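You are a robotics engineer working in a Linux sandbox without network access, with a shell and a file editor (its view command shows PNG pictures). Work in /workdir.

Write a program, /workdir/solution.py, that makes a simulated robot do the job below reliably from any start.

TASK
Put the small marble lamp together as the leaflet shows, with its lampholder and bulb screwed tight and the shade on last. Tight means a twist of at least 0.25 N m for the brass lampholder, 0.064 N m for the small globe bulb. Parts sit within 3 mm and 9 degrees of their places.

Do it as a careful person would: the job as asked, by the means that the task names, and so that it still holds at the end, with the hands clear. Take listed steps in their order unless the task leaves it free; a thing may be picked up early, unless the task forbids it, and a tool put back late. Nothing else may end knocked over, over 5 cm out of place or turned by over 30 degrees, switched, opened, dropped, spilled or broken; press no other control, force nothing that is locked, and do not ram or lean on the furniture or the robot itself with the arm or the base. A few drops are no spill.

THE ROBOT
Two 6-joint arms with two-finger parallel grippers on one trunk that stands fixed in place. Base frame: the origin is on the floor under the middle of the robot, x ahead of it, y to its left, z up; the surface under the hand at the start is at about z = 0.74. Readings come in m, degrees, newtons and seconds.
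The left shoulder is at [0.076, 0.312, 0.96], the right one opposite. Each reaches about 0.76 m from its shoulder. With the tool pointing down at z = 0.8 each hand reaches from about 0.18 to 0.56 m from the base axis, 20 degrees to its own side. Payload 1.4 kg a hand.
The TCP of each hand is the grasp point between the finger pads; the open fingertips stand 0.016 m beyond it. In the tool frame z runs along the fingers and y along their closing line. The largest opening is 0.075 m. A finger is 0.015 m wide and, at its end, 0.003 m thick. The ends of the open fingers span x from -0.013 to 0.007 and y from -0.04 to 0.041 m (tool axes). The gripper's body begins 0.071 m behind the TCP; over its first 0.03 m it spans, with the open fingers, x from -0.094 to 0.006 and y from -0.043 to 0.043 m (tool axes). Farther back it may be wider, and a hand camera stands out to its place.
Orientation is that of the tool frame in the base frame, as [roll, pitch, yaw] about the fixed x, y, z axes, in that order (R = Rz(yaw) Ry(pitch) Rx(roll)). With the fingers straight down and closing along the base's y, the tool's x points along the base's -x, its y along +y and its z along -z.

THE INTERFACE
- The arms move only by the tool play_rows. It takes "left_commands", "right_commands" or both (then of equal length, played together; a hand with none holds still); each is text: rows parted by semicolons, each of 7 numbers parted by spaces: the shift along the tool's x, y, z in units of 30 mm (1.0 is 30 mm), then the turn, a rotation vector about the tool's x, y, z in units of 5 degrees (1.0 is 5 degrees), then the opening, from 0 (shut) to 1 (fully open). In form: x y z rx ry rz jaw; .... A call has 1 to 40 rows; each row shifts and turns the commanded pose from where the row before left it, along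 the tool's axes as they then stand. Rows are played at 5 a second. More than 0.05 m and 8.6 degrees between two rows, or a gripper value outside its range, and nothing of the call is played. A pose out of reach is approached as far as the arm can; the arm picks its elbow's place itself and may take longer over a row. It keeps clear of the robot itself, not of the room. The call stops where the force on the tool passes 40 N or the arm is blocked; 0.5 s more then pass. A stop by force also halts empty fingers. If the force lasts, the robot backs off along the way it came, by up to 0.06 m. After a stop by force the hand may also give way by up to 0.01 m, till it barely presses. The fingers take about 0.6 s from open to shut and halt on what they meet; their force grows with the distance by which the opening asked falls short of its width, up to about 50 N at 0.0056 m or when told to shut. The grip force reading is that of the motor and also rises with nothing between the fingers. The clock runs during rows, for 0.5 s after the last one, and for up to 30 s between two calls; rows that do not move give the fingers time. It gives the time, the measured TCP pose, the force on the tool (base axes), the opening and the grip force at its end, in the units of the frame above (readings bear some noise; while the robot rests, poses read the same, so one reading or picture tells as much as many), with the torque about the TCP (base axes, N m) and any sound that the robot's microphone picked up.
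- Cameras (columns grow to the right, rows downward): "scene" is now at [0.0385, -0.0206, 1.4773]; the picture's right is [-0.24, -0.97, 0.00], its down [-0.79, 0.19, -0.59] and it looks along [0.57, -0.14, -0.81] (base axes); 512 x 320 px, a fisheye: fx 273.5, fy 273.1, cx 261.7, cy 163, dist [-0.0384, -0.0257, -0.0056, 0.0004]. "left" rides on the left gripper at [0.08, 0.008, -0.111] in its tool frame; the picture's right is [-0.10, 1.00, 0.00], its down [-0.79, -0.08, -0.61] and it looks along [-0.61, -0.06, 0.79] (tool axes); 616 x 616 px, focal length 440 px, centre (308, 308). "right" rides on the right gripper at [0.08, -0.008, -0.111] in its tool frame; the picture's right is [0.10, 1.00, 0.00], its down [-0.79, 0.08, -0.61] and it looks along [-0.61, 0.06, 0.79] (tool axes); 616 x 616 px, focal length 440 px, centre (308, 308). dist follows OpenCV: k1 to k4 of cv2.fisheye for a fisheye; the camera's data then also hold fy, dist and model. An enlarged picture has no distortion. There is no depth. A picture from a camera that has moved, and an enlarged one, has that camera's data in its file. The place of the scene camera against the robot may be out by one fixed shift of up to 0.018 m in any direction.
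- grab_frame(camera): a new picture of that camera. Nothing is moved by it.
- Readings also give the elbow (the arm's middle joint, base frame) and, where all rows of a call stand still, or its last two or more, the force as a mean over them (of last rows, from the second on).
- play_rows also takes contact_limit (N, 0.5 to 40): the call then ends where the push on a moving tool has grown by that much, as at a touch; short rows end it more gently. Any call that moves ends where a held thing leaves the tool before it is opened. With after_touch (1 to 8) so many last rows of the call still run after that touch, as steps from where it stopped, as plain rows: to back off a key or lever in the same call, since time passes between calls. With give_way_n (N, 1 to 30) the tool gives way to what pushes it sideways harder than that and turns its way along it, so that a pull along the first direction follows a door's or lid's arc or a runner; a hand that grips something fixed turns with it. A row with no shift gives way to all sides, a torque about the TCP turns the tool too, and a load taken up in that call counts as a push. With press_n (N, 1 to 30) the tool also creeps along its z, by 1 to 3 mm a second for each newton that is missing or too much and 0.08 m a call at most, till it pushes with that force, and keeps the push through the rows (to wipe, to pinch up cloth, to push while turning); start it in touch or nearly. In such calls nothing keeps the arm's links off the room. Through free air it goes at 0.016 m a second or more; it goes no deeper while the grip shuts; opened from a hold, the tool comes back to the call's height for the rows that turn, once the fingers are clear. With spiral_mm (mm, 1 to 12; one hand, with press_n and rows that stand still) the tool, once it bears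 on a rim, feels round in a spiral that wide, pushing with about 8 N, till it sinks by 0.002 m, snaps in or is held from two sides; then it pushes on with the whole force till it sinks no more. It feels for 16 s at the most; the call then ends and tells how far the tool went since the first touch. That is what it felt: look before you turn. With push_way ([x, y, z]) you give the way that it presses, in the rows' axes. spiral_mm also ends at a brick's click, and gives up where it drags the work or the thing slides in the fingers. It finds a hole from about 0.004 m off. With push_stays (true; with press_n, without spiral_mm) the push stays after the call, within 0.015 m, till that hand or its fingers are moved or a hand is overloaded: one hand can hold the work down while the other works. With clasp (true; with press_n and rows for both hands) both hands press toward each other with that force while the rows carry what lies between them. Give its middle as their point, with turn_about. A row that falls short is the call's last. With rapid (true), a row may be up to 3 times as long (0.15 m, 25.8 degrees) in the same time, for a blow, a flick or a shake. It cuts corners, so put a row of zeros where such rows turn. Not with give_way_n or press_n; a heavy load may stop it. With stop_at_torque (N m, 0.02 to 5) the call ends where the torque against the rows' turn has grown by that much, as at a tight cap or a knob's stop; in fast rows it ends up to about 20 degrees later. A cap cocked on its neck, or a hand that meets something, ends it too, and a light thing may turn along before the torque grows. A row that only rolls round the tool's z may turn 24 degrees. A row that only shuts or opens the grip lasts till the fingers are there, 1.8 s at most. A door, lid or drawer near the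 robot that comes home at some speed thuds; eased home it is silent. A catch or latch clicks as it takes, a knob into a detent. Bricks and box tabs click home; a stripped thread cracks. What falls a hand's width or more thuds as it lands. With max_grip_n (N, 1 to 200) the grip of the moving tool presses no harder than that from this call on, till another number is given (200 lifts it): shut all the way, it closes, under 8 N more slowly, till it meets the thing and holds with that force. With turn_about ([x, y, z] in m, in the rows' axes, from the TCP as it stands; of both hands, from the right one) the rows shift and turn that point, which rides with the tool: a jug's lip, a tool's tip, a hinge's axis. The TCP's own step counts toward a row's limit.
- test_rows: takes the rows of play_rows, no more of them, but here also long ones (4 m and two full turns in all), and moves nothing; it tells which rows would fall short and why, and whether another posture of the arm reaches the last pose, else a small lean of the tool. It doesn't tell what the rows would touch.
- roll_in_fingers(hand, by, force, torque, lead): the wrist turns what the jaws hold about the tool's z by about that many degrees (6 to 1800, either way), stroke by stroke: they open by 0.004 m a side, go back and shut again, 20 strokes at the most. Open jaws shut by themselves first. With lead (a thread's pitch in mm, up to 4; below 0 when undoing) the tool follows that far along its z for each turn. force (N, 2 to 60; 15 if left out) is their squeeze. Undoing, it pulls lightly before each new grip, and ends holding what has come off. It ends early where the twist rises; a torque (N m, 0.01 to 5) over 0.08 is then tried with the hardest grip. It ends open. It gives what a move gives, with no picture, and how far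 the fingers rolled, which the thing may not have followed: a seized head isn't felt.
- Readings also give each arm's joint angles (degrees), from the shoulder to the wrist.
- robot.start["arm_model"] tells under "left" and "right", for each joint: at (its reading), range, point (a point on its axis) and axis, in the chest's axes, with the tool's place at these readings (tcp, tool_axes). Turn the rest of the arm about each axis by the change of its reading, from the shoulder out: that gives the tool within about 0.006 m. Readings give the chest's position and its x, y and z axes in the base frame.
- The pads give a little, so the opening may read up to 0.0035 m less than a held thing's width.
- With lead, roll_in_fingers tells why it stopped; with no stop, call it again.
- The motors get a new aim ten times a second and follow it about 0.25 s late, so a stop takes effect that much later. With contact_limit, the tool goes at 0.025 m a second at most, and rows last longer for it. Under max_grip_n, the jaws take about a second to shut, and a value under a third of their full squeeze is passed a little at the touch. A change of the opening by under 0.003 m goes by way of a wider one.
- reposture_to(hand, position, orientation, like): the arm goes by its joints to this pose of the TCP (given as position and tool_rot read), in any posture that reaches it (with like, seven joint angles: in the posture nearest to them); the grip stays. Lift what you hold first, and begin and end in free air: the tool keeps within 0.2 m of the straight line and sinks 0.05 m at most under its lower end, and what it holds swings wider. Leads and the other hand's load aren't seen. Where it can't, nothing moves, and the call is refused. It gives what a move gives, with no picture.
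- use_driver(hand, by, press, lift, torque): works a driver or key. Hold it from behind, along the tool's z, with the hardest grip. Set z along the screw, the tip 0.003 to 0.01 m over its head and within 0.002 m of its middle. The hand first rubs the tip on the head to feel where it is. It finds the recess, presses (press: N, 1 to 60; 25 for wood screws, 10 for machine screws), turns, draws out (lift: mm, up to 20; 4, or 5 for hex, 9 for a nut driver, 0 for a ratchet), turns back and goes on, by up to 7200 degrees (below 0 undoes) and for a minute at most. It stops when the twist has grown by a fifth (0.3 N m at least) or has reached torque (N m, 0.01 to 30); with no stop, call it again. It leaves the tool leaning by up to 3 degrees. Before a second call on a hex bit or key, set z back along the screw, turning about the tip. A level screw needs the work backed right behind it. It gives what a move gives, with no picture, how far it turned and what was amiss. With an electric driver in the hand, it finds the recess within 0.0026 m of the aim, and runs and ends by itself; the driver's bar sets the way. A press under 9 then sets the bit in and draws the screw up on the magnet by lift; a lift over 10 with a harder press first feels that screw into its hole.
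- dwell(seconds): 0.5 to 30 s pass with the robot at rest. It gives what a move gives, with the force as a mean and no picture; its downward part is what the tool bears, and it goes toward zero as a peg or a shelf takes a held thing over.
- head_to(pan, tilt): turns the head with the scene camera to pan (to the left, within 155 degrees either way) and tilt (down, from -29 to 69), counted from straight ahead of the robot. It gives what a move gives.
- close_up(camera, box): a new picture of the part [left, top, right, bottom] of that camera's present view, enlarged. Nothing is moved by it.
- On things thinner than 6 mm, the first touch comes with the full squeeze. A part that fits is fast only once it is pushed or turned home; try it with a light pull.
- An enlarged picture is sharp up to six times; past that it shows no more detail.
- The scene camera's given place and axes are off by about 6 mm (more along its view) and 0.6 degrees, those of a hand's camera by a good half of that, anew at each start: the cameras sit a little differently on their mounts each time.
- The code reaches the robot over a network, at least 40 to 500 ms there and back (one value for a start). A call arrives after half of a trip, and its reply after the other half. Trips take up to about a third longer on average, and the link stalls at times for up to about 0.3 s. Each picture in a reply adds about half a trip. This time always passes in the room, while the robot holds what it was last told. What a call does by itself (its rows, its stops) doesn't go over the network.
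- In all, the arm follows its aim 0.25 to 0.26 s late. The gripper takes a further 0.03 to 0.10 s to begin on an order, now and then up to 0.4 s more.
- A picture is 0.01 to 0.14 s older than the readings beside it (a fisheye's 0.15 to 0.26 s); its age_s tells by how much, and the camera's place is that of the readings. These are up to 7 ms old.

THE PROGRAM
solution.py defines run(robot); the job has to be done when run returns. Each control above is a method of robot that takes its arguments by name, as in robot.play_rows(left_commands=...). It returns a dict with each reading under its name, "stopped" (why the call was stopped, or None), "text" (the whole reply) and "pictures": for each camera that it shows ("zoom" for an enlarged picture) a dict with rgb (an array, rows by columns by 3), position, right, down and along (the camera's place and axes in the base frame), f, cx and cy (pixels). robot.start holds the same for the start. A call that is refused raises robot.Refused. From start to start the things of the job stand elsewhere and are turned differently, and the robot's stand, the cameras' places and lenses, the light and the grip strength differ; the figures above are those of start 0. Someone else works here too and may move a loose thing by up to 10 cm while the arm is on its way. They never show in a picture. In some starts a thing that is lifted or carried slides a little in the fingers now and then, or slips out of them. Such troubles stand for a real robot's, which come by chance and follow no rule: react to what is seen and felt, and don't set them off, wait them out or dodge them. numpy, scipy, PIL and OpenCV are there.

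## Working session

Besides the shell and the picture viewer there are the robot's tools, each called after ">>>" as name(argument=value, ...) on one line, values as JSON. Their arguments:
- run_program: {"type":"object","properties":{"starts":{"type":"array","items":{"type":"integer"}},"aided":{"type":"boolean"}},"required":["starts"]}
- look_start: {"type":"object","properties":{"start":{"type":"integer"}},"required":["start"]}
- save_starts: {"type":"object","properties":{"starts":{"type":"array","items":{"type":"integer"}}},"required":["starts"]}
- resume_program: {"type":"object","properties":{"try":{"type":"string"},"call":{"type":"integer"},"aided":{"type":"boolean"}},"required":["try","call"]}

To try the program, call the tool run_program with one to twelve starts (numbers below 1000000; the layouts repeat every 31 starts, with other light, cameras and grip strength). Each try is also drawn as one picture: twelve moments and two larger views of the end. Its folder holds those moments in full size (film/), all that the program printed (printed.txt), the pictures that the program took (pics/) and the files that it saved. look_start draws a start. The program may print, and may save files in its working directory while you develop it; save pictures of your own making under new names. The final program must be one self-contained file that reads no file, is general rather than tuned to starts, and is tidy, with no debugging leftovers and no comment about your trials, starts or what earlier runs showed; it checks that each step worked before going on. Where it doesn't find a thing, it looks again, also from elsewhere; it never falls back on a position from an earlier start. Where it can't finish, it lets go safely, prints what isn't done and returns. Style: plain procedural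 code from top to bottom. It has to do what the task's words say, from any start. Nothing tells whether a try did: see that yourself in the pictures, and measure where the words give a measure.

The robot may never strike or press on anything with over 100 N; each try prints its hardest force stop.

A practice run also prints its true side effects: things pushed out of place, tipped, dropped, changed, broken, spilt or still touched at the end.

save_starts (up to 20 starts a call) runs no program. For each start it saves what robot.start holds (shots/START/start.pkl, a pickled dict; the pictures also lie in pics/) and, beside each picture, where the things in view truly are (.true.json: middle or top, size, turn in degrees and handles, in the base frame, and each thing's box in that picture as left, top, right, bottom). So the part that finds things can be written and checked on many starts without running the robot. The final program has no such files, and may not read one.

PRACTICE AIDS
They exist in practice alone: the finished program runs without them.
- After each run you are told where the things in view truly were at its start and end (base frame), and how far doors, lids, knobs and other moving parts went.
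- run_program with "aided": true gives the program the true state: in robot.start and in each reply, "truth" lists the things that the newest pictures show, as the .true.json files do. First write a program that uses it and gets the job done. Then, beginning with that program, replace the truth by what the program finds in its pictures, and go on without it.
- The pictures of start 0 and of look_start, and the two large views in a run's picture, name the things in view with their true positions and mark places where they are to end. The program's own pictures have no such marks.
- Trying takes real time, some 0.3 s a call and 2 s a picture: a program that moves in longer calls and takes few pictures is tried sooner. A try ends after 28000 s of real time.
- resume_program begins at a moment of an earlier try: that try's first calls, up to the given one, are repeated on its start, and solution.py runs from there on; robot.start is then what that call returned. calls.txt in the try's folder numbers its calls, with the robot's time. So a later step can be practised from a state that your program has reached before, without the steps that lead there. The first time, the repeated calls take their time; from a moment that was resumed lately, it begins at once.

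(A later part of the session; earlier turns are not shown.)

```bash
cd /workdir && cat src/30_vision.py src/35_find.py
```

```text
# ---------------------------------------------------------------- fitting shapes to pictures

def make_view(picture, correction):
    rgb = np.asarray(picture["rgb"], np.float32)
    axes = Rotation.from_matrix(np.array([picture["right"], picture["down"], picture["along"]]).T).as_matrix()
    mix = np.array([[0.33, 0.34, 0.33], [1.0, -1.0, 0.0], [0.5, 0.5, -1.0]], np.float32)
    read = pose(picture["position"], axes)
    return {"rgb": rgb, "read": read, "T": correction @ read, "f": picture["f"], "fingers": [],
            "c": np.array([picture["cx"], picture["cy"]]) - 0.5,
            "tone": cv2.GaussianBlur(rgb @ mix.T, (0, 0), 0.8), "level": cv2.blur(rgb.mean(2), (21, 21)) + 25}


def project(view, points):
    local = apply(inv(view["T"]), points)
    return view["c"] + view["f"] * local[..., :2] / np.maximum(local[..., 2:], 1e-3)


def sample(image, pixels):
    pixels = pixels.astype(np.float32)
    return cv2.remap(image, pixels[..., 0], pixels[..., 1], cv2.INTER_LINEAR, borderMode=cv2.BORDER_REPLICATE)


def in_picture(view, pixels, border=3):
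    return ((pixels > border) & (pixels < np.array(view["rgb"].shape[1::-1]) - border)).all(-1)


def hidden(eye, points, bodies):
    """Which of the points lie behind a piece of one of the bodies."""
    out = np.zeros(len(points), bool)
    for body in bodies:
        back = inv(body["T"])
        start = apply(back, points)
        way = apply(back, eye) - start
        along = unit(way)
        for piece in body["shape"]:
            if not piece["hides"]:
                continue
            off = piece["middle"] - start
            near = np.flatnonzero(~out & ((off ** 2).sum(1) - (off * along).sum(1) ** 2 < piece["radius"] ** 2))
            if not len(near):
                continue
            height = start[near] @ piece["planes"][:, :3].T + piece["planes"][:, 3] + 0.15 * MM
            rate = way[near] @ piece["planes"][:, :3].T + 1e-12
            cut = -height / rate
            out[near] = np.where(rate < 0, cut, 0).max(1).clip(0) < np.where(rate > 0, cut, 1).min(1).clip(None, 1)
    return out


def outline(view, body, bodies, spacing=5.0):
    """Points on the body's visible edges, about spacing pixels apart, and the edges' directions."""
    edges = np.concatenate([piece["edges"] for piece in body["shape"]])
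    eye = view["T"][:3, 3]
    sight = unit(apply(inv(body["T"]), eye) - edges[:, 0])
    first, second = (sight * edges[:, 2]).sum(1), (sight * edges[:, 3]).sum(1)
    crease = ((edges[:, 2] * edges[:, 3]).sum(1) < 0.8) & (np.minimum(first, second) > 0.05)
    edges = edges[(first * second < 0) | crease]
    a, b = apply(body["T"], edges[:, 0]), apply(body["T"], edges[:, 1])
    length = np.linalg.norm(project(view, a) - project(view, b), axis=1).clip(1e-6, 3000)
    ends = np.cumsum(length)
    marks = np.arange(spacing / 2, length.sum(), spacing)
    k = np.searchsorted(ends, marks).clip(0, len(ends) - 1)
    points = b[k] + (a[k] - b[k]) * ((ends[k] - marks) / length[k])[:, None]
    keep = in_picture(view, project(view, points))
    keep[keep] = ~hidden(np.zeros(3), apply(inv(view["T"]), points[keep]), view["fingers"])
    keep[keep] = ~hidden(eye, points[keep], [body] + [other for other in bodies if other is not body])
    return points[keep], unit(b - a)[k][keep]


def edge_pixels(view, points, ways):
    pixels = project(view, points)
    along = unit(project(view, points + ways * 1e-4) - pixels)
    return pixels, along, along[:, ::-1] * [1, -1]


def edge_offsets(view, pixels, along, across, reach):
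    """For each model edge point: how far off the likeliest picture edge lies, and how clear it is (0 to 1)."""
    steps = np.arange(-int(2 * reach) - 3, int(2 * reach) + 4)
    line = pixels[:, None] + steps[None, :, None] * across[:, None]
    strips = [sample(view["tone"], line + s * along[:, None]) for s in (-2, 0, 2)]
    mean = sum(strips) / 3
    slope = np.linalg.norm(mean[:, 2:] - mean[:, :-2], axis=2) / 2
    askew = np.linalg.norm(strips[2] - strips[0], axis=2)[:, 2:-2] / 4
    before, here, after = slope[:, :-2], slope[:, 1:-1], slope[:, 2:]
    strength = here / sample(view["level"], line[:, 2:-2])
    clear = strength ** 2 / (strength ** 2 + 0.03 ** 2) * (here >= before) * (here > after) * (askew < 0.5 * here)
    best = (clear * strength ** 0.3 * np.exp(-0.5 * (steps[2:-2] / reach) ** 2)).argmax(1)
    at = np.arange(len(pixels)), best
    fine = 0.5 * (after[at] - before[at]) / np.maximum(2 * here[at] - before[at] - after[at], 1e-6)
    return steps[2:-2][best] + fine.clip(-0.5, 0.5), clear[at]


def edge_field(tone, level, blur):
    """Edge strength as a two-channel picture: cosine and sine of twice the edge's angle."""
    gx, gy = (cv2.Sobel(tone, cv2.CV_32F, *order) / (8 * level[..., None]) for order in ((1, 0), (0, 1)))
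    xx, yy, xy = (gx * gx).sum(2), (gy * gy).sum(2), (gx * gy).sum(2)
    scale = cv2.dilate(xx + yy, np.ones((5, 5), np.uint8)) + 0.03 ** 2
    return cv2.GaussianBlur(np.dstack([(xx - yy) / scale, 2 * xy / scale]), (0, 0), blur)


def best_shift(view, points, ways, reach):
    """The shift in the picture, up to reach pixels, that lays the model's edges best on the picture's."""
    reach = int(min(reach, 200) / 2) + 1
    if "field" not in view:
        view["field"] = np.pad(edge_field(view["tone"], view["level"], 2.0)[::2, ::2], ((102, 102), (102, 102), (0, 0)))
    pixels, _, across = edge_pixels(view, points, ways)
    score = np.zeros((2 * reach + 1, 2 * reach + 1), np.float32)
    for (u, v), (nx, ny) in zip(np.round(pixels / 2).astype(int) + 102, across.tolist()):
        window = view["field"][v - reach:v + reach + 1, u - reach:u + reach + 1]
        score += window[..., 0] * (nx * nx - ny * ny) + window[..., 1] * (2 * nx * ny)
    far = np.linspace(-1, 1, 2 * reach + 1) ** 2
    score *= 1 - 0.12 * (far[:, None] + far)
    v, u = np.unravel_index(score.argmax(), score.shape)
    return score[v, u] / (len(points) + 5), 2.0 * np.array([u - reach, v - reach])


def firmness(shift, turn, axes=np.eye(3)):
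    """Information matrix of a twist known to within these spreads (mm, degrees) along the given axes."""
    spread = np.r_[np.broadcast_to(shift, 3) * MM, np.broadcast_to(turn, 3) * DEG]
    both = np.kron(np.eye(2), axes)
    return both @ np.diag(spread ** -2.0) @ both.T


def support(view, body, bodies):
    """The share of the body's visible outline that the picture bears out, and the number of points on it."""
    points, ways = outline(view, body, bodies)
    if len(points) < 5:
        return 0.0, 0
    slack = max(1.3, 0.5 * MM * view["f"] / np.linalg.norm(points.mean(0) - view["T"][:3, 3]))
    offset, clear = edge_offsets(view, *edge_pixels(view, points, ways), slack)
    return float(np.mean(np.minimum(2 * clear, 1) * (np.abs(offset) < slack))), len(points)


def adjust(views, bodies, screens, ties, about, reaches=(6, 4, 3, 2, 1.5)):
    """Move cameras and bodies till the bodies' edges lie on the pictures' edges.

    Each tie (thing, anchor, start, information) lets a camera or body move, and draws it toward its
    start pose, which rides with the anchor if there is one. Screens only hide what lies behind them.
    Returns the covariance of the tied things' twists.
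    """
    slot = {id(tie[0]): slice(6 * k, 6 * k + 6) for k, tie in enumerate(ties)}
    size = 6 * len(ties)
    prior = np.zeros((size, size))
    for thing, anchor, _, information in ties:
        rows = np.eye(size)[slot[id(thing)]] - (0 if anchor is None else np.eye(size)[slot[id(anchor)]])
        prior += rows.T @ information @ rows
    for reach in reaches:
        rows, offsets, weights, slacks = [np.zeros((0, size))], [[]], [[]], [[]]
        for view in views:
            for body in bodies:
                points, ways = outline(view, body, bodies + screens)
                if not len(points):
                    continue
                pixels, along, across = edge_pixels(view, points, ways)
                local = apply(inv(view["T"]), points)
                scale = view["f"] / local[:, 2]
                slack = np.maximum(1, 0.25 * MM * scale)
                offset, clear = edge_offsets(view, pixels, along, across, max(reach, 1.5 * slack.mean()))
                push = np.c_[across, -(across * local[:, :2]).sum(1) / local[:, 2]] @ view["T"][:3, :3].T
                push = np.c_[push, np.cross(points - about, push)] * scale[:, None]
                row = np.zeros((len(points), size))
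                for thing, sign in ((body, 1), (view, -1)):
                    if id(thing) in slot:
                        row[:, slot[id(thing)]] = sign * push
                rows.append(row)
                offsets.append(offset)
                weights.append(clear / (1.5 * slack) ** 2)
                slacks.append(slack)
        J, offset, weight, slack = (np.concatenate(part) for part in (rows, offsets, weights, slacks))
        moved = np.concatenate([twist_between(start, thing["T"], about) for thing, _, start, _ in ties])
        step = np.zeros(size)
        for width in (1.0, 0.7, 0.5, 0.4, 0.4):
            w = weight / (1 + ((offset - J @ step) / (width * np.maximum(reach, 2 * slack))) ** 2) ** 2
            normal = prior + (J.T * w) @ J
            step = np.linalg.solve(normal, J.T @ (w * offset) - prior @ moved)
        for thing, _, _, _ in ties:
            thing["T"] = twisted(thing["T"], step[slot[id(thing)]], about)
    return np.linalg.inv(normal)


def swing_camera(view, bodies, screens, angle):
    """Coarsely turn the camera, by up to this angle, so that the bodies show where the picture has them."""
    start, tries = view["T"], []
    for roll in np.arange(-int(angle / (2 * DEG)), int(angle / (2 * DEG)) + 1) * 2 * DEG:
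        view["T"] = start @ upright([0, 0, 0], roll)
        points, ways = (np.concatenate(part) for part in zip(*[outline(view, b, bodies + screens, 8) for b in bodies]))
        if len(points):
            score, shift = best_shift(view, points, ways, angle * view["f"])
            tries.append((score * (1 - 0.1 * (roll / angle) ** 2), view["T"], project(view, points).mean(0), shift))
    view["T"] = start
    if tries:
        _, T, middle, shift = max(tries, key=lambda entry: entry[0])
        was, now = (unit(np.r_[pixel - view["c"], view["f"]]) for pixel in (middle, middle + shift))
        view["T"] = T @ pose(R=rot(np.cross(now, was)))



# ---------------------------------------------------------------- finding things on the table

COLOUR = {"leaflet": "paper", "foot": "white", "shade": "linen", "tray": "yellow", "holder": "brass", "ring": "yellow",
          "taper": "white", "flared": "white", "bulb": "white", "green": "green", "band": "brass"}
YAWS = {"leaflet": np.arange(-28, 29, 4), "tray": np.arange(-90, 90, 6), "foot": np.arange(-45, 45, 5),
        "shade": [0], "holder": [0], "ring": [0], "bulb": [0]}
FLAT = 0.01


def mosaic(views):
    """One wide view from enlarged pictures that the scene camera took from the same place."""
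    f, size = 900.0, (1500, 720)
    rgb = np.zeros((*size[::-1], 3), np.float32)
    for view in sorted(views, key=lambda v: v["f"]):
        scale = f / view["f"]
        warp = np.c_[np.eye(2) * scale, np.array(size) / 2 - 0.5 - scale * view["c"]]
        inside = cv2.warpAffine(np.ones(view["rgb"].shape[:2], np.float32), warp, size) > 0.999
        rgb[inside] = cv2.warpAffine(view["rgb"], warp, size)[inside]
    read = views[0]["read"]
    picture = {"rgb": rgb, "position": read[:3, 3], "right": read[:3, 0], "down": read[:3, 1], "along": read[:3, 2],
               "f": f, "cx": size[0] / 2, "cy": size[1] / 2}
    return make_view(picture, views[0]["T"] @ inv(read))


def table_grid(step):
    x, y = np.meshgrid(np.arange(0.13, 0.86, step), np.arange(-0.6, 0.6, step), indexing="ij")
    return np.dstack([x, y, np.full_like(x, TABLE)])


def table_colour(view):
    pixels = project(view, table_grid(0.01)[8:45, 20:-20])
    return np.median(sample(view["rgb"], pixels)[in_picture(view, pixels)], axis=0)


def colour_masks(view, table):
    """Which pixels show which material, judged against the table's colour."""
    r, g, b = np.moveaxis(np.log((cv2.GaussianBlur(view["rgb"], (0, 0), 1) + 4) / (table + 4)), 2, 0)
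    red, yellow = r - g, g - b
    return {"white": (red < -0.07) & (red > -0.25) & (yellow < -0.08) & (g > -0.1),
            "paper": (red < -0.07) & (g > 0.3),
            "linen": (red < -0.035) & (red > -0.14) & (yellow > -0.03) & (yellow < 0.13) & (g > 0),
            "yellow": (yellow > 0.12) & (g > -0.1),
            "brass": (yellow > 0.29) & (g > -0.3),
            "green": (red < -0.23) & (g > -1)}


def silhouette(view, bodies):
    mask = np.zeros(view["rgb"].shape[:2], np.uint8)
    for body in bodies:
        for piece in body["shape"]:
            points = apply(body["T"], piece["points"])
            if piece["hides"] and apply(inv(view["T"]), points)[:, 2].min() > 0.01:
                cv2.fillConvexPoly(mask, cv2.convexHull(project(view, points).round().astype(np.int32)), 1)
    return mask


def grown(mask, pixels):
    return cv2.dilate(mask, np.ones((2 * pixels + 1, 2 * pixels + 1), np.uint8)) > 0


def middle_of(body):
    points = np.concatenate([piece["points"] for piece in body["shape"]])
    return apply(body["T"], (points.min(0) + points.max(0)) / 2)


def width_of(body):
    return max(np.ptp(piece["points"][:, 1]) for piece in body["shape"])


def slid(view, T, point, shift):
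    """The pose moved on its level so that this point of it shifts by so many pixels."""
    ray = view["T"][:3, :3] @ np.r_[project(view, point) + shift - view["c"], view["f"]]
    eye = view["T"][:3, 3]
    return pose(eye + ray * (point[2] - eye[2]) / ray[2] - point) @ T


def coloured(view, body, screens, colours):
    """The share of the body's visible patch that has its colour."""
    inside = (silhouette(view, [body]) > 0) & ~grown(silhouette(view, screens), 2)
    return (inside & colours[COLOUR[body["kind"]]]).sum() / (inside.sum() + 1)


def likeness(view, body, screens, colour):
    """How well both the edges and the coloured patch bear the body out (0 to 1)."""
    free = ~grown(silhouette(view, screens), 3)
    inside = silhouette(view, [body])
    patch = colour & free & grown(inside, int(0.012 * view["f"]))
    inside = (inside > 0) & free
    return support(view, body, screens)[0] * (patch & inside).sum() / ((patch | inside).sum() + 60)


def lay_on(view, body, screens, turns, reach):
    """Slide the body on its level by up to reach, trying these turns, till it lies best on the picture's edges."""
    middle, tries = middle_of(body), []
    pixels = reach * view["f"] / np.linalg.norm(middle - view["T"][:3, 3])
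    for turn in turns:
        T = twisted(body["T"], np.r_[0, 0, 0, UP * turn], middle)
        points, ways = outline(view, dict(body, T=T), screens)
        if len(points):
            score, shift = best_shift(view, points, ways, pixels)
            tries.append((score, slid(view, T, points.mean(0), shift)))
    if tries:
        body["T"] = max(tries, key=lambda entry: entry[0])[1]
        level = firmness([10, 10, FLAT], [FLAT, FLAT, 8 if len(turns) > 1 else FLAT])
        adjust([view], [body], screens, [(body, None, body["T"], level)], middle_of(body))


def candidates(view, kind, colour, count):
    """Places on the table with the most of that colour where such a thing would show."""
    points = max((piece["points"] for piece in SHAPES[kind]), key=lambda p: np.ptp(p[:, 1]))
    width, grid = min(np.ptp(points[:, 1]), 0.15), table_grid(0.004)
    pixels = project(view, grid + UP * points[:, 2].mean())
    share = cv2.GaussianBlur(sample(colour.astype(np.float32), pixels) * in_picture(view, pixels), (0, 0), width / 0.012)
    places = []
    while len(places) < count and share.max() > 0.15:
        places.append(grid[np.unravel_index(share.argmax(), share.shape)])
        share[np.linalg.norm(grid - places[-1], axis=2) < 0.8 * width] = 0
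    return places


def find(view, colours, kind, known):
    """The best match for a thing of this kind that the known things don't explain, with its likeness."""
    colour = colours[COLOUR[kind]] & ~grown(silhouette(view, known), 3)
    _, patches, sizes, _ = cv2.connectedComponentsWithStats(colour.astype(np.uint8))
    largest = 8 * silhouette(view, [{"shape": SHAPES[kind], "T": upright([0.4, 0, TABLE])}]).sum()
    colour &= (sizes[:, cv2.CC_STAT_AREA] < largest)[patches]
    best = {"likeness": 0}
    for place in candidates(view, kind, colour, 6):
        thing = {"kind": kind, "shape": SHAPES[kind], "T": upright(place)}
        for reach in (0.12, 0.03) if kind in ("leaflet", "tray", "shade", "foot") else (0.03,):
            thing["T"] = upright(thing["T"][:3, 3])
            lay_on(view, thing, known, np.array(YAWS.get(kind, range(-45, 45, 9))) * DEG, reach)
        thing["likeness"] = likeness(view, thing, known, colour)
        best = max(best, thing, key=lambda entry: entry["likeness"])
    return best
```

```bash
cd /workdir && cat src/40_arm.py src/50_motion.py
```

```text
# ---------------------------------------------------------------- the arm's geometry

JOINT_LOW = np.array([-148, -88, 2, -88, -88, -118]) * DEG
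JOINT_HIGH = np.array([148, 118, 175, 88, 88, 118]) * DEG


def joints_for(hand, T):
    """Joint angles for tool poses, the points (base, shoulder, elbow, wrist, hand's root) and the joints' axes."""
    p, x, z = T[..., :3, 3], T[..., :3, 0], T[..., :3, 2]
    base = np.array([0.06, 0.3 * SIDE[hand], 0.96]) + 0 * p
    root = p - 0.044 * x - 0.1663 * z
    out = unit((root - base) * [1, 1, 0])
    side = np.cross(UP, out)
    swing = (z * side).sum(-1)
    link = unit(z - swing[..., None] * side)
    wrist, shoulder = root - 0.074 * link, base + 0.02 * out
    ahead, above = ((wrist - shoulder) * out).sum(-1), (wrist - shoulder)[..., 2]
    span, upper, fore = np.hypot(ahead, above), 0.264, np.hypot(0.245, 0.06)
    lift = np.arctan2(ahead, above) - np.arccos(np.clip((upper ** 2 + span ** 2 - fore ** 2) / (2 * upper * span), -1, 1))
    bend = np.arccos(np.clip((span ** 2 - upper ** 2 - fore ** 2) / (2 * upper * fore), -1, 1)) + np.arctan2(0.06, 0.245)
    pitch = wrap(np.arctan2((link * out).sum(-1), link[..., 2]) - lift - bend)
    hinge = np.cross(link, side)
    roll = np.arctan2((np.cross(-hinge, x) * z).sum(-1), -(hinge * x).sum(-1))
    elbow = shoulder + upper * (np.sin(lift)[..., None] * out + np.cos(lift)[..., None] * UP)
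    angles = np.stack([np.arctan2(out[..., 1], out[..., 0]), lift, bend, pitch, np.arcsin(swing.clip(-1, 1)), roll], -1)
    return angles, np.stack([base, shoulder, elbow, wrist, root, root], -2), np.stack([UP + 0 * p, side, side, side, hinge, z], -2)


def joint_room(hand, T):
    """How far the nearest joint is from its end, or the elbow from being stretched out."""
    angles = joints_for(hand, T)[0]
    return np.minimum(np.minimum(angles - JOINT_LOW, JOINT_HIGH - angles).min(-1), (angles[..., 2] - 24 * DEG) / 2)


def finger_shape(side):
    levels = [(17, -7, 4), (-14, -31, 10), (-38, -44, 20), (-71, -94, 28)]
    return [solid([(x, side * y, z) for z, far, thick in pair for x in (far, 7) for y in (-0.3, thick)])
            for pair in zip(levels, levels[1:])]


def finger_lines(side):
    """A finger's outline as the hand's own camera sees it."""
    return [wire(*[(6, side * y, z) for y, z in ((0.5, 16), (2, 16), (3, 13.7), (8.6, -14), (18.7, -38))]),
            wire((-5.5, 0, 15.2), (-13, 0, 7.5), (-27, 0, -11), (-40, 0, -35))]


FINGERS = [finger_shape(1), finger_shape(-1)]
FINGER_LINES = [finger_lines(1), finger_lines(-1)]
PALM = [box((-94, 6), (-50, 50), (-100, -56)), box((-76, -12), (-32, 32), (-200, -100))]
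STICK = [box((-12, 78), (-12, 12), (-126, -112)), box((74, 102), (-20, 20), (-135, -107))]
LINKS = [[square((70, -35), (70, length + 35))] for length in (264, 252, 74)]
CAMERA = np.array([0.08, 0, -0.111])


def fingers_at(T, opening, shapes=FINGERS):
    return [{"shape": shape, "T": T @ pose([0, side * opening / 2, 0])} for shape, side in zip(shapes, (1, -1))]


def hand_bodies(T, opening):
    return [{"shape": PALM, "T": T}] + fingers_at(T, opening)


def arm_bodies(hand, T, opening):
    _, points, axes = joints_for(hand, T)
    ways = unit(points[2:5] - points[1:4])
    links = [{"shape": shape, "T": pose(p, np.c_[np.cross(axes[1], z), axes[1], z])}
             for shape, p, z in zip(LINKS, points[1:4], ways)]
    return hand_bodies(T, opening) + [{"shape": STICK, "T": T}] + links


def hand_balls(opening):
    """Balls (x, y, z, radius) that fill the hand, in the tool's frame."""
    fingers = [(x, side * (opening / MM / 2 + r), z, r) for side in (1, -1)
               for z, far, r, n in ((14, -5, 2, 3), (5, -13, 2.7, 4), (-6, -20, 3.6, 4), (-18, -27, 5, 4),
                                    (-32, -32, 8, 3), (-50, -70, 12, 4)) for x in np.linspace(6 - r, far, n)]
    palm = [(x, y, -80, 18) for x in (-10, -44, -78) for y in (-36, -12, 12, 36)]
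    body = [(-44, 0, z, 40) for z in (-110, -140, -170)]
    camera = [(x, 0, -119, 10) for x in (10, 30, 50, 70)] + [(88, y, -121, 15) for y in (-8, 8)]
    return np.array(fingers + palm + body + camera) * MM


def clearance(centres, radii, bodies):
    """For each set of balls, the least gap to the bodies; gaps over 5 cm aren't told apart."""
    gaps = np.full(centres.shape[:-1], 0.05) + radii
    for body in bodies:
        local = apply(inv(body["T"]), centres)
        for piece in body["shape"]:
            if piece["hides"]:
                near = ((local - piece["middle"]) ** 2).sum(-1) < (piece["radius"] + gaps) ** 2
                planes = piece["planes"]
                gaps[near] = np.minimum(gaps[near], (local[near] @ planes[:, :3].T + planes[:, 3]).max(-1))
    return (gaps - radii).min(-1)


def room(hand, poses, balls, bodies):
    """The arm's gap to the bodies at each pose; below zero also where it can't get there."""
    poses = np.asarray(poses)
    points = joints_for(hand, poses)[1]
    links = [points[:, k] + share * (points[:, k + 1] - points[:, k]) for k, share in
             ((1, 0.7), (2, 0), (2, 0.25), (2, 0.5), (2, 0.75), (3, 0), (3, 0.5))]
    centres = np.concatenate([poses[:, None, :3, 3] + balls[:, :3] @ poses[:, :3, :3].transpose(0, 2, 1),
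                              np.stack(links, 1)], 1)
    radii = np.r_[balls[:, 3], np.full(len(links), 0.045)]
    bulky = radii > 0.009
    table = (centres[:, bulky, 2] - radii[bulky]).min(1) - TABLE
    trunk = (np.hypot((centres[..., 0] - 0.13).clip(0), (centres[..., 2] - 0.84).clip(0)) - radii).min(1) - 0.04
    camera = poses[:, :3, 3] + poses[:, :3, :3] @ CAMERA
    upper_arm = points[:, 1:2] + np.linspace(-0.4, 1, 15)[:, None] * (points[:, 2:3] - points[:, 1:2])
    own = np.linalg.norm(upper_arm - camera[:, None], axis=2).min(1) - 0.075
    gap = np.minimum(clearance(centres, radii, bodies), table)
    return np.where((joint_room(hand, poses) > 0) & (trunk > 0) & (own > 0), gap, -1.0)


def jacobian(hand, T, about):
    _, points, axes = joints_for(hand, T)
    return np.vstack([np.cross(axes, about - points).T, axes.T])


def error_model(hand, T, load, about):
    """The twist about a point that each unknown error of the arm gives to its camera.

    The errors are: joint offsets, joint scales, joint sag under weight, the place of the whole arm,
    a remainder that holds only near the present pose and, last, the camera's place on the hand.
    """
    def shifted(point, axes=np.eye(3)):
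        return np.block([[axes, np.cross(axes.T, about - point).T], [np.zeros((3, 3)), axes]])

    angles, points, axes = joints_for(hand, T)
    J = jacobian(hand, T, about)
    weights = [(15, points[1:3].mean(0)), (10, points[2:4].mean(0)), (4.5, points[3:5].mean(0)), (4, points[4]),
               (7, apply(T, [-0.042, 0, -0.085])), (load, T[:3, 3])]
    torques = [sum(np.cross(at - points[j], -UP * weight) @ axes[j] for weight, at in weights[j - 1:]) for j in range(1, 5)]
    return np.hstack([J, J * (angles - [0, 0.4, 1.8, 0.6, 0, 0]), J[:, 1:5] * torques, shifted(points[0]),
                      shifted(T[:3, 3]), shifted(apply(T, CAMERA), T[:3, :3])])


ERROR_SPREAD = np.r_[[2.2 * DEG] * 6, [0.6 * DEG] * 6, np.array([0.1, 0.1, 0.6, 1]) * DEG,
                     np.array([15, 15, 6]) * MM, np.array([0.4, 0.4, 0.8]) * DEG,
                     [1.2 * MM] * 3, [0.3 * DEG] * 3, [4 * MM] * 3, [0.45 * DEG] * 3]
NEARBY, MOUNT = slice(-12, -6), slice(-6, None)


# ---------------------------------------------------------------- moving

FULL_OPENING = 0.075
JOINT_STIFFNESS = np.array([80.0, 80.0, 80.0, 10.0, 10.0, 10.0])
JOINT_FRICTION = np.array([0.2, 0.35, 0.35, 0.05, 0.03, 0.03])


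def read_pose(reply, hand):
    turn = Rotation.from_euler("xyz", reply[hand + "_tool_rot"], degrees=True)
    return pose(reply[hand + "_position"], turn.as_matrix())


def new_arm(hand, reply):
    """An arm's state. Its aim is where it should read; its command also makes up for the load that it bears."""
    T = read_pose(reply, hand)
    return {"name": hand, "read": T, "aim": T, "command": T, "opening": reply[hand + "_opening"], "jaw": FULL_OPENING,
            "held": None, "load": 0.0, "errors": np.zeros(len(ERROR_SPREAD)), "doubt": np.diag(ERROR_SPREAD ** 2)}


def true_pose(arm, read=None):
    """Where the tool really is when it reads so, as far as the pictures have taught."""
    read = arm["read"] if read is None else read
    twist = error_model(arm["name"], read, arm["load"], read[:3, 3])[:, :-6] @ arm["errors"][:-6]
    return twisted(read, twist, read[:3, 3])


def reading_for(arm, T):
    read = T
    for _ in range(3):
        read = read @ inv(true_pose(arm, read)) @ T
    return read


def take_readings(arm, reply):
    read = read_pose(reply, arm["name"])
    moved = twist_between(arm["read"], read, read[:3, 3])
    keep = np.ones(len(ERROR_SPREAD))
    keep[NEARBY] = np.exp(-np.linalg.norm(moved[:3]) / 0.3 - np.linalg.norm(moved[3:]) - 0.005)
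    arm["errors"] = arm["errors"] * keep
    arm["doubt"] = arm["doubt"] * np.outer(keep, keep) + np.diag((1 - keep ** 2) * ERROR_SPREAD ** 2)
    arm["read"], arm["opening"] = read, reply[arm["name"] + "_opening"]
    if arm["held"]:
        arm["held"]["T"] = true_pose(arm) @ arm["grip"]


def load_point(arm, T):
    return middle_of(dict(arm["held"], T=T @ arm["grip"])) if arm["held"] else T[:3, 3]


def command_for(arm, aim):
    torques = jacobian(arm["name"], aim, load_point(arm, aim))[2] * arm["load"]
    return twisted(aim, jacobian(arm["name"], aim, aim[:3, 3]) @ (torques / JOINT_STIFFNESS), aim[:3, 3])


def felt(arm):
    """The force and torque on the tool beyond its load, from how far the soft joints are off their command."""
    hand, read = arm["name"], arm["read"]
    J = jacobian(hand, read, load_point(arm, read))
    torques = JOINT_STIFFNESS * (joints_for(hand, read)[0] - joints_for(hand, arm["command"])[0]) + J[2] * arm["load"]
    weighted = J / JOINT_FRICTION ** 2
    return np.linalg.solve(weighted @ J.T + np.diag(np.array([3, 3, 5, 0.15, 0.15, 0.5]) ** -2), weighted @ torques)


def rows_to(arm, commands):
    rows, now = [], arm["command"]
    for goal in commands:
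        shift, turn = goal[:3, 3] - now[:3, 3], rotvec(now[:3, :3].T @ goal[:3, :3])
        count = int(max(np.linalg.norm(shift) / 0.04, np.linalg.norm(turn) / (8 * DEG))) + 1
        for k in range(count):
            axes = now[:3, :3] @ rot(turn * k / count)
            rows.append([*(shift @ axes / count / 0.03), *(turn / count / (5 * DEG)), arm["jaw"] / FULL_OPENING])
        now = goal
    return [" ".join(f"{number:.5f}" for number in row) for row in rows]


def play(w, arm, aims, **options):
    """Take the arm through these aims. Returns why it stopped short, if it did."""
    commands = [command_for(arm, aim) for aim in aims]
    rows = rows_to(arm, commands)
    for first in range(0, len(rows), 40):
        reply = w["robot"].play_rows(**{arm["name"] + "_commands": ";".join(rows[first:first + 40])}, **options)
        for hand in HANDS:
            take_readings(w[hand], reply)
        if reply["stopped"] or "out of reach" in reply["text"]:
            arm["aim"] = arm["command"] = arm["read"]
            return reply["stopped"] or "out of reach"
    arm["aim"], arm["command"] = aims[-1], commands[-1]
    return None


def move(w, arm, aims, **options):
    stop = play(w, arm, aims, **options)
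    if stop:
        raise RuntimeError(f"the {arm['name']} arm stopped: {stop}")


def way_to(arm, goal):
    now = true_pose(arm)
    return twist_between(now, goal, now[:3, 3])


def steer(w, arm, twist):
    """Shift the aim by what it takes to move the real tool by this twist."""
    now, count = true_pose(arm), int(np.linalg.norm(twist[:3]) / 0.015) + 1
    move(w, arm, [reading_for(arm, twisted(now, twist * (k + 1) / count, now[:3, 3])) @ inv(arm["read"]) @ arm["aim"]
                  for k in range(count)])


def settle(w, arm, goal, within=0.9 * MM):
    """In free air, work off what friction leaves between the tool and its goal."""
    for gain in (1.0, 0.9, 0.7, 0.7, 0.5, 0.5):
        way = way_to(arm, goal)
        if np.linalg.norm(way[:3]) < within and np.linalg.norm(way[3:]) < 0.7 * DEG:
            return
        steer(w, arm, gain * way)


def lower(w, arm, goal, step, guided=False):
    """Go straight down to the goal, or till the tool rests on something. Returns the height that is left.

    A guided tool is held on its line by what it carries, so it isn't steered sideways.
    """
    for _ in range(int(-way_to(arm, goal)[2] / step) + 12):
        way = way_to(arm, goal)
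        if way[2] > -0.5 * MM or felt(arm)[2] > 2.5:
            break
        twist = way * (0 if guided else 0.6)
        twist[2] = max(way[2] - 0.5 * MM, -step)
        steer(w, arm, twist)
    return -way_to(arm, goal)[2]


def lift(w, arm, height):
    steer(w, arm, np.r_[UP * height, 0, 0, 0])


def set_jaw(w, arm, opening, **options):
    arm["jaw"] = float(np.clip(opening, 0, FULL_OPENING))
    move(w, arm, [arm["aim"]] * 2, **options)


def bear_down(w, arm, force):
    """Leave the held part's weight to what it rests on, and press it down lightly."""
    arm["load"] = -force
    move(w, arm, [arm["read"]])


def let_go(w, arm, opening):
    arm["held"], arm["load"], arm["aim"] = None, 0.0, arm["read"]
    set_jaw(w, arm, opening)


def stance_of(hand, T):
    """A pose as bearing, distance and height from the arm's base, heading against that bearing, and slant."""
    out, heading = T[:3, 3] - [0.06, 0.3 * SIDE[hand], 0], yaw_of(T)
    bearing = np.arctan2(out[1], out[0])
    slant = np.arctan2(T[:2, 2] @ [np.cos(heading), np.sin(heading)], -T[2, 2])
    return np.array([bearing, np.hypot(*out[:2]), out[2], wrap(heading - bearing), slant])


def pose_at(hand, stance):
    bearing, distance, height, heading, slant = stance
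    place = [0.06 + distance * np.cos(bearing), 0.3 * SIDE[hand] + distance * np.sin(bearing), height]
    return pose(place, tool_axes(bearing + heading, slant))


def obstacles(w, arm, *apart):
    other = w[OTHER[arm["name"]]]
    things = [thing for thing in w["things"] if not any(thing is one for one in (arm["held"], *apart))]
    return things + arm_bodies(other["name"], true_pose(other), other["opening"])


def load_balls(kind, grip):
    points = np.concatenate([piece["points"] for piece in SHAPES[kind] if piece["hides"]])
    points = points[::len(points) // 40 + 1]
    points = np.r_[points, (points + points.mean(0) * [0, 0, 1]) / 2, points * [0, 0, 1]]
    return np.c_[apply(grip, points), np.full(len(points), 4 * MM)]


def route(w, arm, goal):
    """Poses along a free way to the goal: straight if that is clear, else over the top or round about."""
    hand, bodies = arm["name"], obstacles(w, arm)
    balls = hand_balls(max(arm["opening"], arm["jaw"]))
    if arm["held"]:
        balls = np.r_[balls, load_balls(arm["held"]["kind"], arm["grip"])]
    start, end = stance_of(hand, true_pose(arm)), stance_of(hand, goal)
    stride = np.array([3 * DEG, 0.02, 0.02, 5 * DEG, 5 * DEG]) * (0.8 if arm["held"] else 1.1)
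    detours = [[]]
    for height in np.arange(max(start[2], end[2]), 1.2, 0.035):
        for distance in (1.0, 0.45, 0.36, 0.28):
            for calm in (1.0, 0.4):
                detours.append([[s[0], min(s[1], distance), height, s[3] * calm, s[4] * calm + (1 - calm) * 45 * DEG]
                                for s in (start, end)])
    best = (-np.inf, None)
    for detour in detours:
        stances = np.array([start, *detour, end])
        marks = np.r_[0, np.cumsum(np.abs(np.diff(stances, axis=0) / stride).max(1) + 1e-6)]
        if -0.0002 * marks[-1] < best[0]:
            continue
        steps = np.linspace(0, marks[-1], int(marks[-1]) + 2)
        poses = [pose_at(hand, stance) for stance in np.array([np.interp(steps, marks, s) for s in stances.T]).T]
        gaps = room(hand, poses, balls, bodies)
        gaps[:2], gaps[-1] = gaps[:2].clip(0), max(gaps[-1], 0)
        wanted = np.minimum(np.minimum(gaps[0] + 0.004 * steps, gaps[-1] + 0.004 * steps[::-1]), 0.035)
        if (gaps >= np.minimum(wanted / 2, 0.012)).all():
            best = max(best, (min((gaps - wanted).min(), 0) - 0.0002 * marks[-1], poses), key=lambda entry: entry[0])
    if best[1] is None:
        raise RuntimeError(f"the {hand} arm has no free way")
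    return best[1][1:-1] + [goal]


def travel(w, arm, goal):
    aims = [reading_for(arm, T) for T in route(w, arm, goal)]
    move(w, arm, aims + aims[-1:])


def park(w, arm):
    side = SIDE[arm["name"]]
    goal = pose([0.17, 0.56 * side, 0.98], tool_axes(50 * DEG * side, 20 * DEG))
    if np.linalg.norm(way_to(arm, goal)[:3]) > 0.04:
        travel(w, arm, goal)
```

```bash
cd /workdir && cat src/60_look.py src/70_plan.py
```

```text
# ---------------------------------------------------------------- looking

STANDING = firmness([1.5, 1.5, 0.2], [FLAT, FLAT, 1.5])


def scene_view(w, box):
    picture = w["robot"].close_up(camera="scene", box=[int(edge) for edge in box])["pictures"]["zoom"]
    view = make_view(picture, w["scene"])
    view["fingers"] = [dict(body, T=inv(view["T"]) @ body["T"]) for hand in HANDS
                       for body in arm_bodies(hand, true_pose(w[hand]), w[hand]["opening"])]
    return view


def scene_close_up(w, point, radius):
    """An enlarged view of the scene camera round a point."""
    lens = w["lens"]
    x, y, z = apply(inv(w["scene"] @ w["head"]), point)
    angle = np.arctan2(np.hypot(x, y), z)
    angle *= 1 + sum(k * angle ** (2 * n + 2) for n, k in enumerate(lens["dist"]))
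    half = np.clip(lens["f"] * radius / np.linalg.norm([x, y, z]), 42, 155)
    middle = [lens["cx"], lens["cy"]] + lens["f"] * angle * unit(np.array([x, y]))
    middle = middle.clip(half, np.array(lens["rgb"].shape[1::-1]) - half)
    return scene_view(w, [*(middle - half), *(middle + half)])


def table_view(w):
    """The whole table, with the arms out of the way."""
    for hand in HANDS:
        park(w, w[hand])
    return mosaic([scene_view(w, [left, top, left + 136, top + 136]) for left in (72, 190, 308) for top in (56, 136)])


def level_scene(w, view):
    """Correct the scene camera so that the things found stand upright on the table."""
    foot = w["lamp"]
    ties = [(thing, None, thing["T"], firmness([50, 50, FLAT], [FLAT, FLAT, 3])) for thing in w["things"]]
    bodies = [thing for thing in w["things"] if thing["kind"] != "leaflet"]
    adjust([view], bodies, [], [(view, None, view["read"], firmness(12, 0.6))] + ties, view["T"][:3, 3], (6, 5, 4, 3, 2, 2, 1.5))
    w["scene"] = view["T"] @ inv(view["read"])
    foot["T"] = upright(foot["T"][:3, 3], yaw_of(foot["T"]))


def find_all(w, view, colours, kinds):
    """Find one thing for each of these kinds, the surest first."""
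    kinds = list(kinds)
    while kinds:
        thing = max((find(view, colours, kind, w["things"]) for kind in set(kinds)), key=lambda entry: entry["likeness"])
        if thing["likeness"] < 0.25:
            return
        w["things"].append(thing)
        kinds.remove(thing["kind"])


def find_bands(w, view, colours):
    """Bands that lie on the tray's ridges."""
    for tray in things_of(w, "tray"):
        for y in (-0.07, 0, 0.07):
            band = {"kind": "band", "shape": SHAPES["band"], "T": tray["T"] @ pose([0, y, 0.015])}
            lay_on(view, band, w["things"], [-2 * DEG, 0, 2 * DEG], 0.004)
            if coloured(view, band, [], colours) > 0.6:
                w["things"].append(band)


def things_of(w, kind):
    return [thing for thing in w["things"] if thing["kind"] == kind]


def survey(w):
    """Find all things on the table anew."""
    view = table_view(w)
    w["table"] = table_colour(view)
    colours = colour_masks(view, w["table"])
    w["things"] = []
    find_all(w, view, colours, ["leaflet"])
    find_all(w, view, colours, ["foot"])
    if not things_of(w, "foot"):
        raise RuntimeError("the lamp's foot isn't in sight")
    w["lamp"] = things_of(w, "foot")[0]
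    find_all(w, view, colours, ["shade"])
    find_all(w, view, colours, ["tray"])
    level_scene(w, view)
    find_bands(w, view, colours)
    for kinds in (["holder", "ring"], ["taper", "flared", "bulb"], ["green", "green"]):
        find_all(w, view, colours, kinds)
    level_scene(w, view)
    return view


def mount_of(arm):
    return twisted(np.eye(4), arm["errors"][MOUNT], CAMERA)


def hand_picture(w, arm):
    return w["robot"].grab_frame(camera=arm["name"])["pictures"][arm["name"]]


def hand_view(arm, picture):
    tool = true_pose(arm)
    view = make_view(picture, tool @ mount_of(arm) @ inv(arm["read"]))
    view["fingers"] = hand_bodies(inv(view["T"]) @ tool, arm["opening"])
    return view


def learn(arm, model, twist, after):
    """Update the arm's errors from the twist that a fit gave its camera, and the covariance it left."""
    before = model @ arm["doubt"] @ model.T
    gain = arm["doubt"] @ model.T @ np.linalg.inv(before)
    arm["errors"] = arm["errors"] + gain @ twist
    arm["doubt"] = arm["doubt"] - gain @ (before - after) @ gain.T


def see_fingers(arm, picture):
    """Learn the camera's place on the hand from where the fingers show."""
    view = hand_view(arm, picture)
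    view["T"], view["fingers"] = inv(true_pose(arm)) @ view["T"], []
    start, fingers = view["T"], fingers_at(np.eye(4), arm["opening"], FINGER_LINES)
    points, ways = (np.concatenate(part) for part in zip(*[outline(view, finger, []) for finger in fingers]))
    doubt = arm["doubt"][MOUNT, MOUNT]
    shift = best_shift(view, points, ways, 12000 * np.sqrt(doubt[1, 1]))[1]
    view["T"] = start @ pose(np.r_[-shift * 0.13 / view["f"], 0])
    after = adjust([view], fingers, [], [(view, None, start, np.linalg.inv(doubt))], CAMERA, (8, 6, 4, 3, 2, 1.5))
    if min(support(view, finger, [])[0] for finger in fingers) > 0.6:
        learn(arm, np.eye(len(ERROR_SPREAD))[MOUNT], twist_between(start, view["T"], CAMERA), after)


def in_fingers(arm):
    """How a held part may lie against where it is taken to be."""
    return firmness([4, 0.6, 4], [1.5, 6, 1.5], true_pose(arm)[:3, :3])


def look(w, arm, focus, from_head=False, picture=None):
    """Fit the hand's camera, the thing in focus and any held part to new pictures.

    Returns whether they all showed as expected; only then is anything learnt.
    """
    held, about = arm["held"], true_pose(arm)[:3, 3]
    view = hand_view(arm, picture or hand_picture(w, arm))
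    start, model = view["T"], error_model(arm["name"], arm["read"], arm["load"], about)
    doubt = model @ arm["doubt"] @ model.T
    near = [thing for thing in w["things"] if thing is focus or thing is held or
            (thing["kind"] not in ("leaflet", "shade") and in_picture(view, project(view, middle_of(thing)), -60))]
    screens = [thing for thing in w["things"] if not any(thing is other for other in near)]
    views = [view] + ([scene_close_up(w, middle_of(held or focus) - UP * 0.03, 0.06 + width_of(held or focus) / 2)] if from_head else [])
    places = [v["T"] for v in views]
    swing = 3 * np.sqrt(np.trace(doubt[3:, 3:]) + np.trace(doubt[:3, :3]) / 0.2 ** 2)
    for coarse in (swing > 4 * DEG, swing <= 4 * DEG):
        copies = [dict(thing) for thing in near]
        checked = [copy for copy, thing in zip(copies, near) if thing is focus or thing is held]
        for v, T in zip(views, places):
            v["T"] = T
        ties = [(view, None, start, np.linalg.inv(doubt))] + [(v, None, v["T"], firmness(0.8, 0.15)) for v in views[1:]]
        for copy, thing in zip(copies, near):
            firm = in_fingers(arm) if thing is held else 100 * STANDING if thing is w["lamp"] else STANDING
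            ties.append((copy, view if thing is held else None, thing["T"], firm))
        if coarse:
            swing_camera(view, [copy for copy, thing in zip(copies, near) if thing is not held], screens, np.clip(swing, 3 * DEG, 12 * DEG))
            for copy, thing in zip(copies, near):
                if thing is held:
                    copy["T"] = view["T"] @ inv(start) @ thing["T"]
        after = adjust(views, copies, screens, ties, about, (12, 8, 6, 4, 3, 2, 1.5))
        if all(borne_out(views, copy, copies + screens) for copy in checked):
            learn(arm, model, twist_between(start, view["T"], about), after[:6, :6])
            for copy, thing in zip(copies, near):
                if thing is held or (thing is focus and thing is not w["lamp"]):
                    thing["T"] = copy["T"]
            if held:
                arm["grip"] = inv(true_pose(arm)) @ held["T"]
            return True
    return False


def borne_out(views, body, bodies):
    shares, counts = np.array([support(view, body, bodies) for view in views]).T
    return counts.sum() > 15 and shares @ counts / counts.sum() > 0.5


def calibrate(w, arm):
    """Learn the arm's errors by looking at the lamp's foot from several sides."""
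    hand, foot = arm["name"], w["lamp"]["T"][:3, 3]
    bearing, seen = stance_of(hand, w["lamp"]["T"])[0], 0
    for turn, slant, back, height, jaw in ((-30, 15, 0.15, 0.19, 0.07), (5, 25, 0.14, 0.17, 0.05), (40, 25, 0.13, 0.16, 0.065),
                                           (20, 45, 0.12, 0.14, 0.06)):
        heading = bearing - SIDE[hand] * turn * DEG
        goal = pose(foot + [-back * np.cos(heading), -back * np.sin(heading), height], tool_axes(heading, slant * DEG))
        if room(hand, [goal], hand_balls(FULL_OPENING), obstacles(w, arm))[0] > 0.025 and joint_room(hand, goal) > 6 * DEG:
            arm["jaw"] = jaw
            travel(w, arm, goal)
            picture = hand_picture(w, arm)
            see_fingers(arm, picture)
            seen += look(w, arm, w["lamp"], picture=picture)
    if not seen:
        raise RuntimeError(f"the {hand} hand's camera doesn't show the lamp's foot")


# ---------------------------------------------------------------- choosing grasps

# A grasp lays a point of the tool (pad) on a point of the part (spot); both in millimetres.
TIP = (6, 0, 16)
PARTS = {
    "taper": {"height": 60, "width": 40, "weight": 2.8, "force": 50, "pad": TIP, "spot": (0, 0, 46), "drop": 12},
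    "band": {"height": 5, "width": 38, "weight": 0.5, "force": 30, "pad": TIP, "spot": (-2, 0, -3.5), "drop": 15},
    "green": {"height": 14, "width": 36, "weight": 0.4, "force": 30, "pad": TIP, "spot": (0, 0, 3), "drop": 12},
    "flared": {"height": 50, "width": 50, "weight": 2.2, "force": 50, "pad": TIP, "spot": (2, 0, 36), "drop": 0},
    "holder": {"height": 38, "width": 43, "weight": 1.5, "force": 30, "pad": TIP, "spot": (1, 0, 24.5), "drop": 0},
    "bulb": {"height": 64, "width": 40, "weight": 0.2, "force": 10, "pad": (-1, 0, 5), "spot": (0, 0, 44), "drop": 0},
    "shade": {"height": 90, "width": 3, "weight": 0.6, "force": 25, "pad": TIP, "spot": (12, 74, 68), "drop": 0},
}
ORDER = ["taper", "band", "green", "band", "green", "band", "flared", "holder", "bulb", "shade"]
SCREWED = ("holder", "bulb")
FOOT_TOP, ROD_TOP = 0.024, 0.191
SLANTS = np.arange(0, 76, 5) * DEG


def headings_for(kind):
    """Headings from which the part can be gripped, and how many of them make up a turn that leaves it the same."""
    step = 15 if kind in ("holder", "bulb", "shade") else 90
    return np.arange(0, 360, step) * DEG, 8 if kind == "shade" else 1


def grasps_for(kind):
    """Tool poses in the part's frame, by heading and by way of gripping."""
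    pad, spot = (np.array(PARTS[kind][key]) * MM for key in ("pad", "spot"))
    ways = [pose(spot * [1, side, 1] - R @ pad, R) for side in ((1, -1) if spot[1] else (1,))
            for R in (tool_axes(0, slant) for slant in SLANTS)]
    return np.array([upright([0, 0, 0], heading) for heading in headings_for(kind)[0]])[:, None] @ ways


def open_width(kind):
    return PARTS[kind]["width"] * MM + 0.022


def strain(w, arm, kind, tools, heights, bodies):
    """How awkward it is for the arm to go through these heights above each tool pose; infinite if it can't."""
    hand, balls = arm["name"], np.unique(np.r_[hand_balls(open_width(kind)), hand_balls(PARTS[kind]["width"] * MM)], axis=0)
    poses = (np.array([pose(UP * height) for height in heights])[:, None, None] @ tools).reshape(-1, 4, 4)
    joints, bulky = joint_room(hand, poses), balls[:, 3] > 0.009
    cost, able = np.full(len(poses), np.inf), joints > 3 * DEG
    if able.any():
        gap, fingers = (room(hand, poses[able], some, bodies) for some in (balls[bulky], balls[~bulky]))
        cost[able] = np.where((gap > 4 * MM) & (fingers > 1 * MM),
                              3 * (1 - gap / 0.025).clip(0) ** 2 + 4 * (1 - joints[able] / (15 * DEG)).clip(0) ** 2, np.inf)
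    return cost.reshape(len(heights), *tools.shape[:2]).max(0)


def hover_height(kind):
    """How far above its grasp the hand stops to look."""
    return (PARTS[kind]["height"] - PARTS[kind]["spot"][2] + 30) * MM


def picking_cost(w, arm, part, T):
    kind = part["kind"]
    return strain(w, arm, kind, T @ grasps_for(kind), np.linspace(0, hover_height(kind), 3), obstacles(w, arm, part))


def seat_height(step):
    stack = FOOT_TOP + sum(PARTS[kind]["height"] for kind in ORDER[:min(step, 7)]) * MM
    return stack + {"bulb": 0.024, "shade": 0.022}.get(ORDER[step], 0)


def entry_height(step):
    """The height on the lamp at which the part's underside first meets it."""
    return {"bulb": seat_height(7) + 0.038, "shade": seat_height(8) + 0.064}.get(ORDER[step], ROD_TOP)


def drop_of(step, grasps):
    """How far above its seat the part must be let go, for the rod not to meet the palm."""
    tip = ((ROD_TOP - seat_height(step)) * UP - grasps[..., :3, 3]) * grasps[..., :3, 2]
    return ((tip.sum(-1) + 0.056) / grasps[..., 2, 2]).clip(0)


def placing_cost(w, arm, part, step):
    kind, grasps = part["kind"], grasps_for(part["kind"])
    tools = raised(w["lamp"]["T"], seat_height(step)) @ grasps
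    heights = np.linspace(0, entry_height(step) - seat_height(step) + 0.025, 4)
    cost = strain(w, arm, kind, tools, heights, obstacles(w, arm, part, w["lamp"]))
    drop, slant = drop_of(step, grasps) / MM, np.arccos(-tools[..., 2, 2].clip(-1, 1)) / DEG
    from_head = tools[..., 1, 1] ** 2
    return np.where(drop > PARTS[kind]["drop"], np.inf, cost + drop / 8 + ((slant - 40) / 35) ** 2 + 1.5 * from_head)


def best_pair(kind, picking, placing):
    """The cheapest grasp for picking and its like for placing: their cost and the two tool poses in the part's frame."""
    headings, period = headings_for(kind)
    turns = range(0, len(headings), period)
    costs = np.array([picking + np.roll(placing, -turn, axis=0) for turn in turns])
    k, heading, way = np.unravel_index(costs.argmin(), costs.shape)
    grasps = grasps_for(kind)
    return costs.min(), grasps[heading, way], grasps[(heading + turns[k]) % len(headings), way]


def plan(w, step):
    """Which part to take with which hand, how to grip it, and how the hand stands to it on the lamp."""
    kind, plans = ORDER[step], []
    for part in things_of(w, kind):
        for arm in (w[hand] for hand in HANDS):
            cost, pick, place = best_pair(kind, picking_cost(w, arm, part, part["T"]), placing_cost(w, arm, part, step))
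            plans.append({"cost": cost, "part": part, "arm": arm, "pick": pick, "place": place})
    return min(plans, key=lambda entry: entry["cost"])
```

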